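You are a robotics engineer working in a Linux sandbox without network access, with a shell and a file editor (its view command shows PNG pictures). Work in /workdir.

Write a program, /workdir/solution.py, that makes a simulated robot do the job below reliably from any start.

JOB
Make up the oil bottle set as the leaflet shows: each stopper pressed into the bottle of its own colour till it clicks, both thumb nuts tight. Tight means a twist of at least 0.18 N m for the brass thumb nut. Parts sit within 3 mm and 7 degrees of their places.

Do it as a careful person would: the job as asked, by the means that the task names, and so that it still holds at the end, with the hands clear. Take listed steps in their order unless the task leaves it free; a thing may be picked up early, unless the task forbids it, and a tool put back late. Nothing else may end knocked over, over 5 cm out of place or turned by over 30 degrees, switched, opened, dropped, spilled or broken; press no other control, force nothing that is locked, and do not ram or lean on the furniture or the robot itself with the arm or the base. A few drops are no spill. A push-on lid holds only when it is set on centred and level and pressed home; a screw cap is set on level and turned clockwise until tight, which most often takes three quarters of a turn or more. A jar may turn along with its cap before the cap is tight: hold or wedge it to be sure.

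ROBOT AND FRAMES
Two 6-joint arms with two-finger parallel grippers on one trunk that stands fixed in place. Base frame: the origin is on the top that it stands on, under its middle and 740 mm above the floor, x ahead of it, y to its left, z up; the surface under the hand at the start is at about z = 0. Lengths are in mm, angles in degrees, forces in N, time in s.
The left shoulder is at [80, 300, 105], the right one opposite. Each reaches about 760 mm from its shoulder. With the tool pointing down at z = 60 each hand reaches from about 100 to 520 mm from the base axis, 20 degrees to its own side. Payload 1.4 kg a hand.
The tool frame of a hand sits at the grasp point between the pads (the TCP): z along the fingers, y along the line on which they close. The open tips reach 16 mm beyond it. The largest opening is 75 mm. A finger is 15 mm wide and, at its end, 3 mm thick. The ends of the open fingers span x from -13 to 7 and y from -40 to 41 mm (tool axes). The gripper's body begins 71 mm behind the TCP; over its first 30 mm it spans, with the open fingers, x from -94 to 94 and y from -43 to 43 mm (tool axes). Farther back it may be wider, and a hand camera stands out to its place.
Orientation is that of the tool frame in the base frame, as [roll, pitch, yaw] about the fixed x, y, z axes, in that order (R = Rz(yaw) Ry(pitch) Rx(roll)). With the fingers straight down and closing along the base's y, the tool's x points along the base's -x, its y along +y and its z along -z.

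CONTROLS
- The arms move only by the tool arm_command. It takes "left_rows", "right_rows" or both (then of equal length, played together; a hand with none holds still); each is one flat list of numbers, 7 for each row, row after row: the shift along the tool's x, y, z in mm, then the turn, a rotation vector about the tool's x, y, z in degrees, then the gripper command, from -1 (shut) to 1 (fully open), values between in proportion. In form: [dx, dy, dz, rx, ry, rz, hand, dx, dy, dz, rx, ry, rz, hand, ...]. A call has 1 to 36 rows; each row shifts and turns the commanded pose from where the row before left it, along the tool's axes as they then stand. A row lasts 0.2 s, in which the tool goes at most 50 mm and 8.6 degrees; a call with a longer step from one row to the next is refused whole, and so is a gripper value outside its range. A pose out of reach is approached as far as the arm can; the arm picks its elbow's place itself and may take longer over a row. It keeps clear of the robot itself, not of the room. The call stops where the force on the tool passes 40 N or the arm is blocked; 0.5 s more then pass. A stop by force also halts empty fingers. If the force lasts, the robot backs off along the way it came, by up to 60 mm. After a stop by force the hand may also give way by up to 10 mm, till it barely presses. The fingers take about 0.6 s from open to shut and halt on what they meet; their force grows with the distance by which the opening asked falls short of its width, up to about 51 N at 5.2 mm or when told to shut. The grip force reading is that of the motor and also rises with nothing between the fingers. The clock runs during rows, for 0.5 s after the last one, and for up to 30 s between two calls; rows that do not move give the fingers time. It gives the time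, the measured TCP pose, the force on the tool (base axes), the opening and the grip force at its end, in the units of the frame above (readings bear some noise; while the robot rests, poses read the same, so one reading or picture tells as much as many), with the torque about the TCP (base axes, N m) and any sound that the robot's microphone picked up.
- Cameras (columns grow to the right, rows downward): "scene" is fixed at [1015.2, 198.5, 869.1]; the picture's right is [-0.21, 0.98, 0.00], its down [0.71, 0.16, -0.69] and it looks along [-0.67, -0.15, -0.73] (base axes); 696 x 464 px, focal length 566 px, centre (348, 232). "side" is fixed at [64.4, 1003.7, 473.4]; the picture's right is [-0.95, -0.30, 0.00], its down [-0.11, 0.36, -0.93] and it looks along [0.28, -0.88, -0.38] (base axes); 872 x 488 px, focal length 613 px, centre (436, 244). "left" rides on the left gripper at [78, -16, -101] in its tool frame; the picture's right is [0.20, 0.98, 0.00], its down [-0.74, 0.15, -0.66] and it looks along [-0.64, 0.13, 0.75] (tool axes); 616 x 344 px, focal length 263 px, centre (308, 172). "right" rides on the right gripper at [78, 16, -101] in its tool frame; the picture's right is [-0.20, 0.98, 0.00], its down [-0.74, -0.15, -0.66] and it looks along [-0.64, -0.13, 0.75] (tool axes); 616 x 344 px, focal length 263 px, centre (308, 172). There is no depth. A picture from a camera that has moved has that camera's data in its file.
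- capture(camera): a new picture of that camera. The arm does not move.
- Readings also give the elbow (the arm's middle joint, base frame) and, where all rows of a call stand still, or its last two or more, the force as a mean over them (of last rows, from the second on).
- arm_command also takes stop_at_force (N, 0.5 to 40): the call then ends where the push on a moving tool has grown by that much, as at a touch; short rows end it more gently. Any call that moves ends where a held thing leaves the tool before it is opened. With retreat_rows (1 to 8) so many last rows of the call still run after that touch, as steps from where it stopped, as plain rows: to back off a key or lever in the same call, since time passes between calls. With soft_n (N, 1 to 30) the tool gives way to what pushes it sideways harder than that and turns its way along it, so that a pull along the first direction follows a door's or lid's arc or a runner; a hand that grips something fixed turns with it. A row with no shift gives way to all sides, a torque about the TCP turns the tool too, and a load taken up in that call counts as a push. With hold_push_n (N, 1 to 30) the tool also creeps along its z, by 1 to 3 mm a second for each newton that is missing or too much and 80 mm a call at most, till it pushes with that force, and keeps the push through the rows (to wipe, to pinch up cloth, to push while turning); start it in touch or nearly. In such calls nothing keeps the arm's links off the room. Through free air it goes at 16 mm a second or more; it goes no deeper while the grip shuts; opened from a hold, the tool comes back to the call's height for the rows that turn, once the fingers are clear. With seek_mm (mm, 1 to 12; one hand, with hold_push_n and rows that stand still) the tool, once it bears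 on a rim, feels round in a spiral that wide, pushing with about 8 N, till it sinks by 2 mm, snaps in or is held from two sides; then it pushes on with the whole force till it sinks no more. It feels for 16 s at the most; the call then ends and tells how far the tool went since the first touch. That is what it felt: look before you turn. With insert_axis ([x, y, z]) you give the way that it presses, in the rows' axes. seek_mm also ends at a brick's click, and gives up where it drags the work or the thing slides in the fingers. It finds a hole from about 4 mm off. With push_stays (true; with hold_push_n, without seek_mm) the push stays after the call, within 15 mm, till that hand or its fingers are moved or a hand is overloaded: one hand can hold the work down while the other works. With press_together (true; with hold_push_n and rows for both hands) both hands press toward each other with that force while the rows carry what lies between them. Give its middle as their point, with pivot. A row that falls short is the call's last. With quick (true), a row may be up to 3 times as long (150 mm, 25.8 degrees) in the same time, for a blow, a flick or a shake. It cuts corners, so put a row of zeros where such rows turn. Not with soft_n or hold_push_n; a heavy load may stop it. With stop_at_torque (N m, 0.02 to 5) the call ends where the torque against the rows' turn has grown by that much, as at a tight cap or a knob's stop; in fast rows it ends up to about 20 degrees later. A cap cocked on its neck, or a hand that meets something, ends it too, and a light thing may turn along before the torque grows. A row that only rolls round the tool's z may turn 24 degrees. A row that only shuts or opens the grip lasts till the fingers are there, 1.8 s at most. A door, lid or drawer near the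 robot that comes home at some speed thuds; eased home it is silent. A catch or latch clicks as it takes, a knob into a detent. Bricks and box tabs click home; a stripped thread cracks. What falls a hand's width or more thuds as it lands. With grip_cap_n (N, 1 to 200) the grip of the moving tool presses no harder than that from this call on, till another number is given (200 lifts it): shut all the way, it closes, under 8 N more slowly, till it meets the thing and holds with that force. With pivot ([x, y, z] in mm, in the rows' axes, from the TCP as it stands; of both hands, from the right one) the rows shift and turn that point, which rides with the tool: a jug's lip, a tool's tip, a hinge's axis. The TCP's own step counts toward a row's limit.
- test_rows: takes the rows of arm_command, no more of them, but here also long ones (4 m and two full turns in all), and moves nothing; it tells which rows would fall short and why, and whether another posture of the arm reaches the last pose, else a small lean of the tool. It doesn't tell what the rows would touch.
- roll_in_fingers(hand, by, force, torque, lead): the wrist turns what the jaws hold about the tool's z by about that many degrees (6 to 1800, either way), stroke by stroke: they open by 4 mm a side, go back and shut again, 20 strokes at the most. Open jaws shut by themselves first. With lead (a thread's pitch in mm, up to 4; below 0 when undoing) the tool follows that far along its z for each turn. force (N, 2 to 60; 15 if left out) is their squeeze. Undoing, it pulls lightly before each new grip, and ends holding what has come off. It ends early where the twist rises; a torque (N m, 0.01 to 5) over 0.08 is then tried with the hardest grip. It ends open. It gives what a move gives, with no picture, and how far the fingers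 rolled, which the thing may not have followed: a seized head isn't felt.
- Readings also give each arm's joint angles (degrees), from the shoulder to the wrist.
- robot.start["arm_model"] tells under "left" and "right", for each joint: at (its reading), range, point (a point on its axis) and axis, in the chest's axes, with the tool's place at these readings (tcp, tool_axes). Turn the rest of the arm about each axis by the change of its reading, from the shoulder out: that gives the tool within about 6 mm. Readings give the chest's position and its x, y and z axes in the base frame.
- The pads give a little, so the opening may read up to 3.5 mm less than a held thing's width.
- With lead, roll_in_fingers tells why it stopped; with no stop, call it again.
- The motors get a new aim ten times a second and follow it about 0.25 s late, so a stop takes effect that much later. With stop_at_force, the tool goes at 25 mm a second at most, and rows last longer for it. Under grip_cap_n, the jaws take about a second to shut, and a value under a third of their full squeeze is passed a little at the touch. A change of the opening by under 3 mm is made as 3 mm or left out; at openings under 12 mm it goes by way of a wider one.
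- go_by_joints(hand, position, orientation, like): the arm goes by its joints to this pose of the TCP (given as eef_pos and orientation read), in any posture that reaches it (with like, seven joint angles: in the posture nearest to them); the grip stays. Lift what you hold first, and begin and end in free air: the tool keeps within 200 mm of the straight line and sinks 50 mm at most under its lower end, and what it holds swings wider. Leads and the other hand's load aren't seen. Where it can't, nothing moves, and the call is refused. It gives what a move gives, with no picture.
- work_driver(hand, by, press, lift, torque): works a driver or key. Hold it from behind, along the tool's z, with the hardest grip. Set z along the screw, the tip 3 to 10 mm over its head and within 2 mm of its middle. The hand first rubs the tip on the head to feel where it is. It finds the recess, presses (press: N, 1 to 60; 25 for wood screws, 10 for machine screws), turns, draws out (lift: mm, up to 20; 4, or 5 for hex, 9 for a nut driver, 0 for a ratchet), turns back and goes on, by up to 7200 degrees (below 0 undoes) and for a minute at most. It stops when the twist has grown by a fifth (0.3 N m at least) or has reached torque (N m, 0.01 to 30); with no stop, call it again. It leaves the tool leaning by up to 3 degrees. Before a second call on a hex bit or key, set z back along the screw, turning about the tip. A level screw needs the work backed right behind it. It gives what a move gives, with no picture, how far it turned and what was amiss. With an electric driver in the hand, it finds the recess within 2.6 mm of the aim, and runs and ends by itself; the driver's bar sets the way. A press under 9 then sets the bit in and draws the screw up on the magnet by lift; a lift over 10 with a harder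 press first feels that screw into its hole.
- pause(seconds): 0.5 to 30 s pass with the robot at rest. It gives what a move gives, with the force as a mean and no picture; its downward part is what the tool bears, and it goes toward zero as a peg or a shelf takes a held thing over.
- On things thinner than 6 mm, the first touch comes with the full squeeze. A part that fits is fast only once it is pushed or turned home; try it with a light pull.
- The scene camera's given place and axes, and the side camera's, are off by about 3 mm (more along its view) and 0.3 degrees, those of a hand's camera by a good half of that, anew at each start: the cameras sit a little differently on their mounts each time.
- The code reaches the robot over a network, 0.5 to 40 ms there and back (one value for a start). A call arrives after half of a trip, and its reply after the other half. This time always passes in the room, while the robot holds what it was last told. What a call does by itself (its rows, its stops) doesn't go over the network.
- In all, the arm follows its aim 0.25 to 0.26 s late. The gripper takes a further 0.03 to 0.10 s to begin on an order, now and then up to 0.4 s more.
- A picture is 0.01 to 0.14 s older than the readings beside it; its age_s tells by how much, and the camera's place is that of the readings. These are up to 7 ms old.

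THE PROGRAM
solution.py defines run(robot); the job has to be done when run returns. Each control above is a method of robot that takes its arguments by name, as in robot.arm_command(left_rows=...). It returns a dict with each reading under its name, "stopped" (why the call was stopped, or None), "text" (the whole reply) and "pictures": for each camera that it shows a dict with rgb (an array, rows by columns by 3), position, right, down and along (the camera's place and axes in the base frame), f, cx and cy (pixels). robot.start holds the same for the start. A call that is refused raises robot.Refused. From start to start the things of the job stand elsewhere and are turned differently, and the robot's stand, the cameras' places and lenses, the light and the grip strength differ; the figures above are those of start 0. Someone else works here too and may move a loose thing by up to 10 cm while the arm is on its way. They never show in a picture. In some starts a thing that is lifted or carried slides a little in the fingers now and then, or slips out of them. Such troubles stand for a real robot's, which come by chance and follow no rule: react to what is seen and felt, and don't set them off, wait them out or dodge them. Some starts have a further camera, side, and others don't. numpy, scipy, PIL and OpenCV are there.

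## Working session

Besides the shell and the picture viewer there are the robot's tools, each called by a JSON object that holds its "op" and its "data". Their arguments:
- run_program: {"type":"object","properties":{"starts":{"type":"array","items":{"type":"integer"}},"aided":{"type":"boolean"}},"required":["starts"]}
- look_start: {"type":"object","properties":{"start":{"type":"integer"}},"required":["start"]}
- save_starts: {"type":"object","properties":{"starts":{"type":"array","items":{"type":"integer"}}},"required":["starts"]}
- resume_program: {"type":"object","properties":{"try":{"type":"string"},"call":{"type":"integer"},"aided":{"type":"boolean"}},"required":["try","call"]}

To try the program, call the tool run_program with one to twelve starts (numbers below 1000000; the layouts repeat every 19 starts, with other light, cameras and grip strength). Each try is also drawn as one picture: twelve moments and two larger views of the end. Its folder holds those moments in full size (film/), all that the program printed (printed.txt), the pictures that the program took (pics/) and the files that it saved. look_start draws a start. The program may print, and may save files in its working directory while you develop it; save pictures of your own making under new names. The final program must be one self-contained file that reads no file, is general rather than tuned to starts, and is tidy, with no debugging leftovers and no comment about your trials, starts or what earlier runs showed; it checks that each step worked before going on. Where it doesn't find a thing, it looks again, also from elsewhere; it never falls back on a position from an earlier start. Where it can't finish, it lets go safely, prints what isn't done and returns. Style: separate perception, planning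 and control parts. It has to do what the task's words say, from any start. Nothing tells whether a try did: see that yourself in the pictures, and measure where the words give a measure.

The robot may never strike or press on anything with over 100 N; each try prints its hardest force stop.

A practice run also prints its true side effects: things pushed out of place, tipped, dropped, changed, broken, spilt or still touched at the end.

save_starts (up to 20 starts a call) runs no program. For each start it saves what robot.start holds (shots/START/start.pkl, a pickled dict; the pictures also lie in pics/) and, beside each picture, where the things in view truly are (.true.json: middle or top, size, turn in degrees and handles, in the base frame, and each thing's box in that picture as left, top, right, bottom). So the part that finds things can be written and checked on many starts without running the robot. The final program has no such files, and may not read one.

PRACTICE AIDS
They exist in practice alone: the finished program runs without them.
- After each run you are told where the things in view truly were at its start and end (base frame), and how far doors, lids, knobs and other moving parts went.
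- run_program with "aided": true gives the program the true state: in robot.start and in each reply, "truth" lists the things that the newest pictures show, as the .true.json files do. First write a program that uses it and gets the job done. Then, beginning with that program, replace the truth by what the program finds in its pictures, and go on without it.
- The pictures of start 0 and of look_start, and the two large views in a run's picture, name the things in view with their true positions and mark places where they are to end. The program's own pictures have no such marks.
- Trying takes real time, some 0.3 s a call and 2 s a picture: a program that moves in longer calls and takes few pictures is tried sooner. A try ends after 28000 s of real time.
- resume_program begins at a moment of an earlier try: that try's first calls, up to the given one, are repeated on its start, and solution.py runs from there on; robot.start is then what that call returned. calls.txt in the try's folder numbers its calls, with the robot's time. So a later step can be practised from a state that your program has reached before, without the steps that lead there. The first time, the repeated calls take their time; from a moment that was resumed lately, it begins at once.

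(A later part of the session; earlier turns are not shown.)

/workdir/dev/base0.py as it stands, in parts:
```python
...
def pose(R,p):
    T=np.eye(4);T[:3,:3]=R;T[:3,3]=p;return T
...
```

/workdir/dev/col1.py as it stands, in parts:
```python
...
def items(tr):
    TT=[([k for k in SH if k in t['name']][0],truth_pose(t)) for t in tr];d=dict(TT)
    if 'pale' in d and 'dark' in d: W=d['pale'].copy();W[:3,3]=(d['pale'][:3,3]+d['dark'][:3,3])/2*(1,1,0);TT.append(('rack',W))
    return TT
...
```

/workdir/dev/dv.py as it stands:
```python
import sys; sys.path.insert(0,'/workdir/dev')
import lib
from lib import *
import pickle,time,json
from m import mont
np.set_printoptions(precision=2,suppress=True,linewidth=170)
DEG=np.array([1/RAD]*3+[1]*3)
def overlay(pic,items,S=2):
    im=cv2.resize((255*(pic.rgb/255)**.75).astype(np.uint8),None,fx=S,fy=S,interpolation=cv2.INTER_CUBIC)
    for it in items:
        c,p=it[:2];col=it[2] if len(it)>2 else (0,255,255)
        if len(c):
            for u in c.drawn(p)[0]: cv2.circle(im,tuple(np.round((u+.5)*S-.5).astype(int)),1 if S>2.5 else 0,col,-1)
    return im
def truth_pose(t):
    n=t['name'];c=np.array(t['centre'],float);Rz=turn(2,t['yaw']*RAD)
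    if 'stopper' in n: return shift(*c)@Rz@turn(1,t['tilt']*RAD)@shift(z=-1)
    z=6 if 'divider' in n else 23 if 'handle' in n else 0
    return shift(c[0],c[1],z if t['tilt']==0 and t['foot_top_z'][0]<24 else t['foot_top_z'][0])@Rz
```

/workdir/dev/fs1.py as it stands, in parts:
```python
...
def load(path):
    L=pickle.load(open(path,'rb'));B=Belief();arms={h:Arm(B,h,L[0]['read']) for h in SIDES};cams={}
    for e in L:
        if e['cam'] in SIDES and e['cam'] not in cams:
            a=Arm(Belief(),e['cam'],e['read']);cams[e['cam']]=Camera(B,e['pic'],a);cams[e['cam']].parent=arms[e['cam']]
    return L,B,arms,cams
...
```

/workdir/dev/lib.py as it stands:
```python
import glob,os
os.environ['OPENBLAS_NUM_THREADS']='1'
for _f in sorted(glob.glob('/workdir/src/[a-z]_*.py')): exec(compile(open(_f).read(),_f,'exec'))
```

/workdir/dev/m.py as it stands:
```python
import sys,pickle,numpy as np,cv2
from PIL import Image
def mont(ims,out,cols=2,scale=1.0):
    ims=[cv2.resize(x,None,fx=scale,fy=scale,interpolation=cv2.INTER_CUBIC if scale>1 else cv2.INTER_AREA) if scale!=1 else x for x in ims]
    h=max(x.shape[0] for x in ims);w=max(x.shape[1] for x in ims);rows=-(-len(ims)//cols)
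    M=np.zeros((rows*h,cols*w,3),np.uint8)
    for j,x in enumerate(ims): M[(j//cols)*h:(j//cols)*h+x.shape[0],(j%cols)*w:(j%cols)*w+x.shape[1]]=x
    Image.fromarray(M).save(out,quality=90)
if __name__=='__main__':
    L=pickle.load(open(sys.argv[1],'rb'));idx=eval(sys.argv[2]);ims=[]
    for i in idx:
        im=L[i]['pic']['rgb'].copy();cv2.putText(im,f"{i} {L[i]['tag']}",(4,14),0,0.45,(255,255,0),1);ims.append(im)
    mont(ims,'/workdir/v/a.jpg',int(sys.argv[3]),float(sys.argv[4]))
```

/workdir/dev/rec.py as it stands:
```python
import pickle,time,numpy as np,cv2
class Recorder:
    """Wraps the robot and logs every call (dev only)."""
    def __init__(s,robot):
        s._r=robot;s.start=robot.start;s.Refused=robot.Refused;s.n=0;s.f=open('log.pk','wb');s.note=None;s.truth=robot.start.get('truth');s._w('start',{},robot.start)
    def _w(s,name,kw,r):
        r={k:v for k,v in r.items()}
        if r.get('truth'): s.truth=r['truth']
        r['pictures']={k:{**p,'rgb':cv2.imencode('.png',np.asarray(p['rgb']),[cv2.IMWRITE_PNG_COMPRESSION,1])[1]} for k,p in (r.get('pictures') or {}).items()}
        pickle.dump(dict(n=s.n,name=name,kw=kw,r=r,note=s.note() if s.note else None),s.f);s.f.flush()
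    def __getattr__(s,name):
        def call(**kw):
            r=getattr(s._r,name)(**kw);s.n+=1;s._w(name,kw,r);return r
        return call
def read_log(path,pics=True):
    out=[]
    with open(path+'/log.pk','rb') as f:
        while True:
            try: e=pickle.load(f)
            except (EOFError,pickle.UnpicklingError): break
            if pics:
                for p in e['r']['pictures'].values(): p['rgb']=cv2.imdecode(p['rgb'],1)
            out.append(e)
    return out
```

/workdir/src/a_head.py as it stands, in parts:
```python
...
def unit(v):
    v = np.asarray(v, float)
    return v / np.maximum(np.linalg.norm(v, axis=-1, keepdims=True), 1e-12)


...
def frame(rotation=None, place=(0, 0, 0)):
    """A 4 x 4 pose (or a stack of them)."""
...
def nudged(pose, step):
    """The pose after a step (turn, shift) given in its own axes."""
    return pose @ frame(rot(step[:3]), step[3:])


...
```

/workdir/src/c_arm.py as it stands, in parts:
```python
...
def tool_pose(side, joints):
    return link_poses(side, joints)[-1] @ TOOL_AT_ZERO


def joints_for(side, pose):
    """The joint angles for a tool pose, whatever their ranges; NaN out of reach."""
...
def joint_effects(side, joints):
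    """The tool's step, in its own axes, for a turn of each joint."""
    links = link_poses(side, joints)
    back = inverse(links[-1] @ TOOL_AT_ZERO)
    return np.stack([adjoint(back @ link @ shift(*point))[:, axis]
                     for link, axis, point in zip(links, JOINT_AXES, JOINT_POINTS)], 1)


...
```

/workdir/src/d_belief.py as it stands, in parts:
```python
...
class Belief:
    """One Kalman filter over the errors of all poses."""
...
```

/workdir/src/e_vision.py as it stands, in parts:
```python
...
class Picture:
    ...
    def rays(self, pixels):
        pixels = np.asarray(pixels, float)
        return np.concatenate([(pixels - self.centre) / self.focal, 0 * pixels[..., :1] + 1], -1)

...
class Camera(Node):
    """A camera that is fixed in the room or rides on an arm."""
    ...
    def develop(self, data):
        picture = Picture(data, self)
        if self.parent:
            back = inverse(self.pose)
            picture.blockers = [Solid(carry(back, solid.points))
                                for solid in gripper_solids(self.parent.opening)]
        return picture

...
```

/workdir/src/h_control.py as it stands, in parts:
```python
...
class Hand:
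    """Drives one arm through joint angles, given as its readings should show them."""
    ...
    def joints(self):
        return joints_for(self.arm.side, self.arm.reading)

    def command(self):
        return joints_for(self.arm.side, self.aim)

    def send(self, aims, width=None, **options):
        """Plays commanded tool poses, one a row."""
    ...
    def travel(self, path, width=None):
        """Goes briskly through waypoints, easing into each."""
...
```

```bash
cd /workdir; cat > solution.py <<'E'
import sys; sys.path.insert(0,'/workdir/dev')
from lib import *
from rec import Recorder
import time
class W:
    def __init__(s,start): s.B=Belief();s.arms={h:Arm(s.B,h,start) for h in SIDES}
    def read(s,r):
        for a in s.arms.values(): a.read(r)
def run(robot):
    robot=Recorder(robot);w=W(robot.start);H={h:Hand(robot,w,w.arms[h]) for h in SIDES}
    rng=np.random.default_rng(0);h=H['left'];q0=np.array([-20,5,-5,-25,0,0])*RAD
    q=h.joints();q[1]-=20*RAD;h.travel([q,q0]);out=[]
    for name in 'ABCDE':
        t0=time.time()
        for k in range(16):
            c=h.command();t=q0+rng.normal(size=6)*.5*RAD;sg=np.sign(t-c)
            rows={'A':[t,t],'B':np.linspace(c,t,6)[1:],'C':[t+sg*a*RAD for a in (.7,-.6,.5,-.4,.3,-.25,.2,-.15,.1,0)],'D':np.linspace(c,t,16)[1:],'E':[t+sg*a*RAD for a in (0,.6,0,-.5,0,.4,0,-.3,0,.22,0,-.15,0,.08,0)]}[name]
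            a=h.joints();h.send(tool_pose(1,np.array(rows)));b=h.joints();bj=w.arms['left'].joints
            if k%4==0: h.send([h.aim]*2)
            out.append((name,c,t,a,b,bj,h.joints()))
        print(name,(time.time()-t0)/20)
    import pickle;pickle.dump(out,open('sv.pkl','wb'))
E
python3 - <<'E'
import sys; sys.path.insert(0,'/workdir/dev')
from dv import *
from rec import read_log
L=read_log('runs/009_start6');P=[p['rgb'] for e in L for p in e['r']['pictures'].values()]
mont([P[4],P[5][:464,176:]],'v/a.jpg',2,1)
E
```

```text
(no output)
```

{"op": "run_program", "data": {"starts": [1]}}

```text
start 1: the program ran to its end; ended at 213 s after 101 calls; force stops 0; side effects: none; picture: runs/010_start1/film.png
truly, at the start (base frame, mm): oak caddy middle [449.0, 47.0, 105.0], turned 180.0 degrees; pale divider middle [290.0, 213.0, 34.0], turned -92.0 degrees; dark divider middle [338.0, 211.0, 34.0], turned -92.0 degrees; oak handle middle [477.0, 329.0, 29.0], turned -90.0 degrees; green oil bottle middle [329.0, -78.0, 64.0], turned 164.0 degrees; cork drip collar middle [333.0, -237.0, 6.0], turned -26.0 degrees; black oil bottle middle [521.0, -149.0, 64.0], turned -83.0 degrees; cork drip collar middle [583.0, -237.0, 6.0], turned 54.0 degrees; white oil bottle middle [256.0, -205.0, 64.0], turned 153.0 degrees; cork drip collar middle [179.0, -417.0, 6.0], turned -61.0 degrees; blue oil bottle middle [281.0, -339.0, 64.0], turned 158.0 degrees; cork drip collar middle [455.0, -387.0, 6.0], turned -37.0 degrees; brass thumb nut middle [252.0, 451.0, 8.0], turned -120.0 degrees; brass thumb nut middle [417.0, 497.0, 8.0], turned -14.0 degrees; green stopper middle [447.0, -100.0, 14.0], turned -51.0 degrees; black stopper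 middle [317.0, 410.0, 14.0], turned -175.0 degrees
truly, at the end (base frame, mm): oak caddy middle [449.0, 47.0, 105.0], turned 180.0 degrees; pale divider middle [290.0, 213.0, 34.0], turned -92.0 degrees; dark divider middle [338.0, 211.0, 34.0], turned -92.0 degrees; oak handle middle [477.0, 329.0, 29.0], turned -90.0 degrees; green oil bottle middle [329.0, -78.0, 64.0], turned 164.0 degrees; cork drip collar middle [333.0, -237.0, 6.0], turned -26.0 degrees; black oil bottle middle [521.0, -149.0, 64.0], turned -83.0 degrees; cork drip collar middle [583.0, -237.0, 6.0], turned 54.0 degrees; white oil bottle middle [256.0, -205.0, 64.0], turned 153.0 degrees; cork drip collar middle [179.0, -417.0, 6.0], turned -61.0 degrees; blue oil bottle middle [281.0, -339.0, 64.0], turned 158.0 degrees; cork drip collar middle [455.0, -387.0, 6.0], turned -37.0 degrees; brass thumb nut middle [252.0, 451.0, 8.0], turned -120.0 degrees; brass thumb nut middle [417.0, 497.0, 8.0], turned -14.0 degrees; green stopper middle [447.0, -100.0, 14.0], turned -51.0 degrees; black stopper middle [317.0, 410.0, 14.0], turned -175.0 degrees
A 0.45102022886276244
B 0.7665201544761657
C 1.018158483505249
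D 1.2179771065711975
E 1.3467909574508667
```

```bash
cd /workdir; cat > /tmp/t.py <<'E'
import sys; sys.path.insert(0,'/workdir/dev')
from dv import *
o=pickle.load(open('runs/010_start1/sv.pkl','rb'))
for n in 'ABCDE':
    c,t,a,b,bj,b2=[np.array(x)/RAD for x in list(zip(*[x for x in o if x[0]==n]))[1:]]
    lag=t-b;s=np.sign(t-a);big=np.abs(t-a)>.45
    print(n,'mean',lag.mean(0),'sd',lag.std(0),'along',np.array([(lag*s)[big[:,j],j].mean() for j in range(6)]),'sd',np.array([(lag*s)[big[:,j],j].std() for j in range(6)]))
    print('   pose-vs-joint',(b-bj).std(0),'after',np.abs(b2-b)[::4].max(0))
    if n=='D':
        for j in (0,2,4): print((t-a)[:,j],'\n',(b-a)[:,j])
E
python3 /tmp/t.py
```

```text
A mean [-0.    0.   -0.04 -0.02  0.05  0.04] sd [0.16 0.25 0.2  0.29 0.17 0.2 ] along [0.16 0.29 0.15 0.28 0.19 0.22] sd [0.1  0.09 0.15 0.2  0.16 0.1 ]
   pose-vs-joint [0.03 0.04 0.06 0.05 0.05 0.04] after [0.18 0.05 0.07 0.03 0.09 0.02]
B mean [-0.02 -0.17  0.07 -0.05  0.11  0.04] sd [0.1  0.22 0.22 0.22 0.22 0.14] along [0.12 0.25 0.18 0.23 0.28 0.15] sd [0.07 0.23 0.21 0.19 0.17 0.07]
   pose-vs-joint [0.03 0.04 0.05 0.06 0.04 0.05] after [0.02 0.05 0.08 0.07 0.01 0.02]
C mean [ 0.08 -0.37  0.42 -0.23  0.03  0.05] sd [0.07 0.08 0.12 0.13 0.1  0.08] along [ 0.05  0.17  0.33  0.01 -0.    0.07] sd [0.08 0.35 0.3  0.23 0.13 0.1 ]
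   pose-vs-joint [0.04 0.04 0.07 0.05 0.05 0.04] after [0.04 0.1  0.14 0.13 0.02 0.04]
D mean [ 0.12 -0.6   0.77 -0.28  0.2  -0.02] sd [0.16 0.23 0.22 0.3  0.25 0.2 ] along [0.12 0.76 0.75 0.24 0.35 0.34] sd [0.21 0.21 0.24 0.33 0.18 0.16]
   pose-vs-joint [0.03 0.04 0.06 0.05 0.05 0.04] after [0.14 0.1  0.2  0.11 0.32 0.06]
[-0.25 -0.1   1.06 -0.54  0.57 -1.11  1.12 -0.13 -0.02  0.55  0.16  0.03 -1.32  0.93  0.75  0.16] 
 [-0.32 -0.08  0.92 -0.42  0.47 -1.28  0.92 -0.1   0.13  0.51  0.02 -0.08 -1.51  0.49  0.34 -0.13]
[ 1.2   1.22  1.19  0.47  0.92  0.44  0.87  0.63  1.09 -0.09  0.32  1.39  1.91  0.18  0.53  0.52] 
 [ 0.41  0.46  0.47  0.04  0.07 -0.39  0.35 -0.19  0.26 -1.05 -0.49  0.14  0.84 -0.52  0.01  0.1 ]
[ 1.1  -0.61  0.52  0.15 -0.01  0.15  0.54  0.66 -0.19  0.44  0.3   0.85 -0.22  0.45  0.38 -0.58] 
 [ 0.76 -0.37  0.11 -0.1   0.    0.2   0.02  0.14 -0.27  0.04  0.07  0.24 -0.08  0.36  0.05 -0.48]
E mean [ 0.36 -0.62  0.38  0.24  0.08 -0.33] sd [0.05 0.07 0.17 0.14 0.11 0.1 ] along [0.29 0.49 0.13 0.25 0.06 0.1 ] sd [0.21 0.41 0.37 0.13 0.11 0.33]
   pose-vs-joint [0.03 0.05 0.05 0.05 0.06 0.05] after [0.06 0.02 0.02 0.02 0.03 0.06]
```

View /workdir/v/a.jpg

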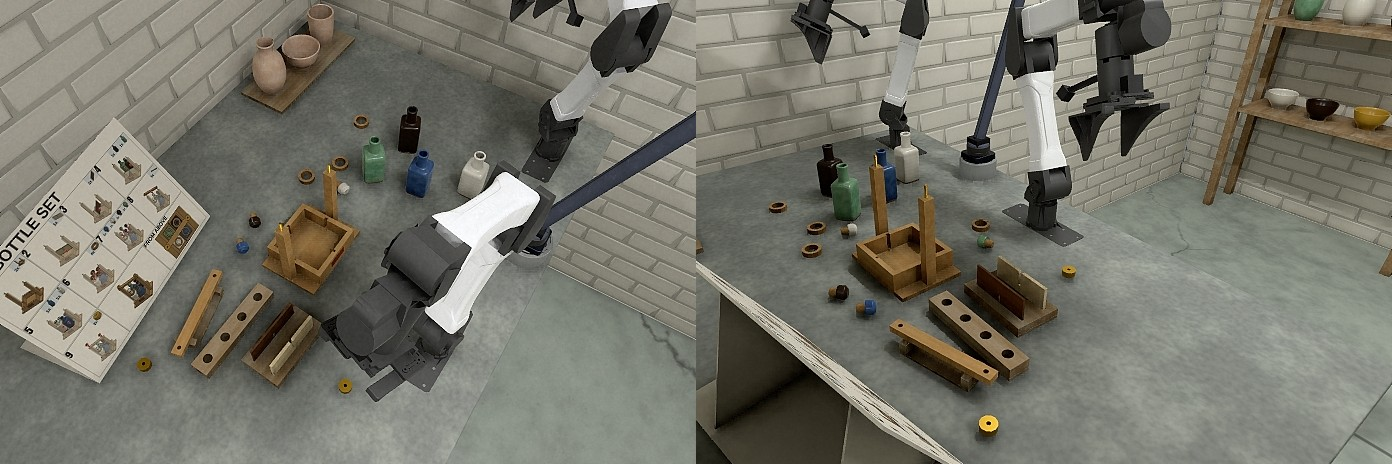

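```bash
cd /workdir; cat > /tmp/t.py <<'E'
import sys; sys.path.insert(0,'/workdir/dev')
from dv import *
from rec import read_log
def rd(r,h): return frame(Rotation.from_euler('xyz',r[h+'_orientation'],degrees=True).as_matrix(),r[h+'_eef_pos'])
L=read_log('runs/010_start1',False)
def sim(f):
    T=rd(L[0]['r'],'left');out=[]
    for e in L[1:]:
        for r in np.reshape(e['kw']['left_rows'],(-1,7)):
            r=f(r[:6].copy());T=nudged(T,np.r_[r[3:]*RAD,r[:3]])
        out.append((joints_for(1,T)-joints_for(1,rd(e['r'],'left')))/RAD)
    return np.array(out)
x=sim(lambda r:r);print(x[41:101:3])
for n,f in dict(none=lambda r:r,r1=lambda r:r.round(1),r2=lambda r:r.round(2),t1=lambda r:np.r_[r[:3].round(1),r[3:].round(2)]).items():
    x=sim(f);print(n,[x[k:k+20].std(0) for k in (41,81)],x[41:61].mean(0)-x[81:].mean(0))
print(L[70]['r']['text'][:600])
E
python3 /tmp/t.py
```

```text
[[ 0.11 -0.32  0.38 -0.3  -0.11  0.01]
 [ 0.07 -0.36  0.34 -0.38 -0.02  0.09]
 [ 0.08 -0.37  0.58 -0.39  0.06  0.11]
 [ 0.15 -0.43  0.48 -0.42  0.02 -0.02]
 [ 0.06 -0.47  0.59 -0.32  0.02  0.03]
 [ 0.12 -0.5   0.55 -0.27 -0.01  0.02]
 [ 0.02 -0.34  0.3  -0.06  0.21 -0.01]
 [ 0.06 -0.29  0.79 -0.54  0.34  0.22]
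 [-0.12 -0.54  0.44  0.02  0.26  0.17]
 [ 0.18 -0.35  0.83 -0.65 -0.05 -0.06]
 [-0.15 -0.64  0.83 -0.38  0.09  0.13]
 [ 0.14 -0.54  0.81 -0.11  0.23 -0.16]
 [ 0.18 -0.62  1.03 -0.13 -0.14 -0.55]
 [ 0.29 -0.68  0.42  0.35 -0.1  -0.28]
 [ 0.29 -0.59  0.26  0.4   0.24 -0.21]
 [ 0.36 -0.63  0.28  0.31  0.14 -0.16]
 [ 0.42 -0.68  0.17  0.29 -0.01 -0.32]
 [ 0.33 -0.64  0.41  0.18  0.02 -0.28]
 [ 0.38 -0.58  0.48  0.08  0.25 -0.35]
 [ 0.43 -0.56  0.16  0.38  0.04 -0.2 ]]
none [array([0.06, 0.08, 0.12, 0.12, 0.1 , 0.07]), array([0.05, 0.07, 0.16, 0.13, 0.11, 0.1 ])] [-0.27  0.25  0.06 -0.49 -0.05  0.37]
r1 [array([0.09, 0.08, 0.11, 0.13, 0.19, 0.12]), array([0.07, 0.1 , 0.17, 0.15, 0.14, 0.13])] [ 0.84 -2.17  2.97 -2.95 -1.84  0.03]
r2 [array([0.06, 0.08, 0.12, 0.13, 0.08, 0.07]), array([0.05, 0.07, 0.16, 0.13, 0.11, 0.1 ])] [-0.37  0.44 -0.25 -0.19  0.1   0.28]
t1 [array([0.07, 0.08, 0.12, 0.13, 0.09, 0.08]), array([0.05, 0.06, 0.17, 0.14, 0.11, 0.1 ])] [ 0.03 -0.05  0.11 -0.05 -0.07 -0.08]
clock: 119.8
left_eef_pos: [390.8, 180.1, 190.4]
left_orientation: [-179.6, 24.9, 160.1]
left_force: [0.4, 0.0, -0.6]
left_wrist_torque: [0.04, -0.04, 0.02]
left_opening: 75.0
left_grip_force: 0.1
left_joint angles: [19.7, 5.5, 0.0, 84.6, 65.0, 89.5, -0.1]
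left_elbow: [103.0, 285.0, 367.8]
right_eef_pos: [398.2, -296.4, 125.7]
right_orientation: [179.8, -1.5, 179.9]
right_force: [0.5, -0.2, 0.6]
right_wrist_torque: [0.01, 0.0, 0.0]
right_opening: 75.0
right_grip_force: 0.1
right_joint angles: [0.4, 26.4, 0.0, 72.0, 83.1, 89.8, 0.5]
right_elbow: [197.0, -298.8, 341.0]
left joints allow a turn a
```

```bash
cd /workdir; cat >> /tmp/t.py <<'E'
print('----')
x=sim(lambda r:np.r_[r[:3].round(1),r[3:].round(2)])[1:]
x=x[[i for i in range(100) if i%5!=1]]
o=pickle.load(open('runs/010_start1/sv.pkl','rb'))
J=joint_effects(1,np.array([-20,5,-5,-25,0,0])*RAD)[3:]*RAD
for k,n in enumerate('ABCDE'):
    c,t,a,b,bj,b2=[np.array(y)/RAD for y in list(zip(*[y for y in o if y[0]==n]))[1:]]
    lag=x[16*k:16*k+16];s=np.sign(b-a);big=np.abs(b-a)>.25
    al=np.array([(lag*s)[big[:,j],j].mean() for j in range(6)])
    print(n,'mean',lag.mean(0),'sd',lag.std(0),'along',al,'sd',np.array([((lag-lag.mean(0))*s)[big[:,j],j].std() for j in range(6)]),'mm',(lag@J.T).std(0))
    if n in 'BD':
        for j in (1,2,3): print('  ',(b-a)[:,j],'\n  ',lag[:,j])
E
python3 /tmp/t.py | sed -n '/----/,$p'; python3 - <<'E'
import sys; sys.path.insert(0,'/workdir/dev')
from rec import read_log
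print(read_log('/workdir/runs/010_start1',False)[70]['r']['text'][570:])
E
```

```text
----
A mean [ 0.06 -0.01 -0.02 -0.    0.01  0.  ] sd [0.16 0.25 0.2  0.28 0.17 0.2 ] along [0.13 0.29 0.12 0.21 0.1  0.12] sd [0.1  0.11 0.14 0.19 0.11 0.18] mm [1.35 0.99 1.38]
B mean [-0.04 -0.06 -0.09  0.05  0.12  0.03] sd [0.1  0.22 0.19 0.21 0.22 0.14] along [0.1  0.15 0.06 0.06 0.17 0.1 ] sd [0.04 0.16 0.19 0.22 0.2  0.08] mm [0.84 0.95 1.38]
   [-0.31 -0.6   0.49 -0.14  0.5  -0.02 -0.03  0.04 -0.7   0.06  0.15 -0.    0.55 -0.41 -0.27  0.8 ] 
   [-0.56 -0.15  0.1  -0.27  0.01 -0.29  0.27  0.19  0.05  0.22  0.   -0.07 -0.06 -0.18 -0.3   0.14]
   [-0.66  1.24 -0.92  0.68 -0.52 -0.06  0.3   0.28 -0.84 -0.05 -0.04  1.53 -0.45 -0.86  0.32  0.14] 
   [-0.08 -0.2  -0.06  0.17  0.03 -0.17 -0.14 -0.26 -0.48  0.13 -0.04 -0.06  0.03 -0.43  0.19 -0.11]
   [-0.33 -0.43  0.93  0.36 -0.58 -0.42  0.83 -0.22 -0.37  0.09 -0.81  0.77  0.39  0.18 -0.15 -0.23] 
   [-0.19  0.26  0.07  0.06 -0.43  0.17  0.33  0.23  0.31 -0.03 -0.14  0.25 -0.11  0.27 -0.13 -0.03]
C mean [ 0.   -0.1   0.06 -0.07  0.01  0.01] sd [0.07 0.08 0.13 0.13 0.09 0.09] along [ 0.01  0.03  0.01 -0.05 -0.03  0.03] sd [0.07 0.07 0.11 0.13 0.09 0.07] mm [0.5  0.33 0.33]
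D mean [ 0.   -0.1   0.07 -0.08  0.07  0.07] sd [0.1  0.24 0.18 0.24 0.26 0.19] along [0.07 0.24 0.06 0.08 0.2  0.15] sd [0.07 0.1  0.17 0.23 0.15 0.21] mm [0.91 0.88 1.47]
   [ 0.57  0.03  0.06 -0.52 -0.15  0.67 -0.17 -0.21 -0.2   0.61  0.23  0.    0.77 -0.85  0.29  0.2 ] 
   [ 0.16 -0.04 -0.2  -0.3  -0.33  0.07 -0.19 -0.55 -0.17  0.21  0.01 -0.18  0.11 -0.43  0.37 -0.08]
   [ 0.41  0.46  0.47  0.04  0.07 -0.39  0.35 -0.19  0.26 -1.05 -0.49  0.14  0.84 -0.52  0.01  0.1 ] 
   [ 0.19  0.22  0.33  0.07  0.31  0.13 -0.31 -0.01  0.09 -0.06 -0.11  0.28  0.14  0.06 -0.23 -0.05]
   [-0.49  0.31 -1.33  1.39  0.38 -0.09 -0.48  0.4  -0.76  0.44  1.26 -0.35 -0.81  0.47 -0.5  -1.  ] 
   [-0.29  0.28 -0.48  0.17 -0.19 -0.37  0.33 -0.05 -0.14 -0.2   0.24 -0.36  0.04 -0.09 -0.25  0.11]
E mean [-0.03 -0.06 -0.02 -0.03  0.09  0.09] sd [0.05 0.06 0.17 0.14 0.11 0.1 ] along [-0.   -0.02 -0.13 -0.06 -0.04 -0.04] sd [0.05 0.06 0.11 0.12 0.12 0.09] mm [0.44 0.33 0.56]
.0]
left joints allow a turn about the tool's z of: [120.0, -120.0]
chest position: [0.2, -0.1, 104.9]
chest axes: [[1.0, 0.0, 0.0], [0.0, 1.0, 0.0], [0.0, 0.0, 1.0]]
```

```bash
cd /workdir; cat > /tmp/t.py <<'E'
import sys; sys.path.insert(0,'/workdir/dev')
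from dv import *
from rec import read_log
L=read_log('runs/009_start6');P=[p for e in L for p in e['r']['pictures'].values()]
B=Belief();c=Camera(B,P[4]);p=c.develop(P[4])
def ray(u): return c.pose[:3,:3]@p.rays(u)
g=lambda u:c.pose[:3,3]-ray(u)*c.pose[2,3]/ray(u)[2]
a,b=g((210.5,215)),g((102,382));d=unit(b-a);r=ray((117.5,117.5));t=c.pose[:3,3]+r*dot(a-c.pose[:3,3],d)/dot(r,d)
print(a,b,np.linalg.norm(a-b),t-a,np.linalg.norm(t-a),np.degrees(np.arctan2(np.hypot(*(t-a)[:2]),t[2])))
ims=[]
for s in (0,3,7,13):
    L=read_log(f'runs/009_start{s}');P=[p['rgb'] for e in L for p in e['r']['pictures'].values()]
    ims+=[cv2.resize(P[4],(516,344),interpolation=cv2.INTER_AREA),P[8],P[11][::-1,::-1],P[15]]
mont(ims,'v/a.jpg',4,.75)
E
python3 /tmp/t.py
```

```text
[644.44 307.     0.  ] [561.99 720.04   0.  ] 421.1972687556598 [142.21  28.39 261.07] 298.64033088609983 29.05176214550137
```

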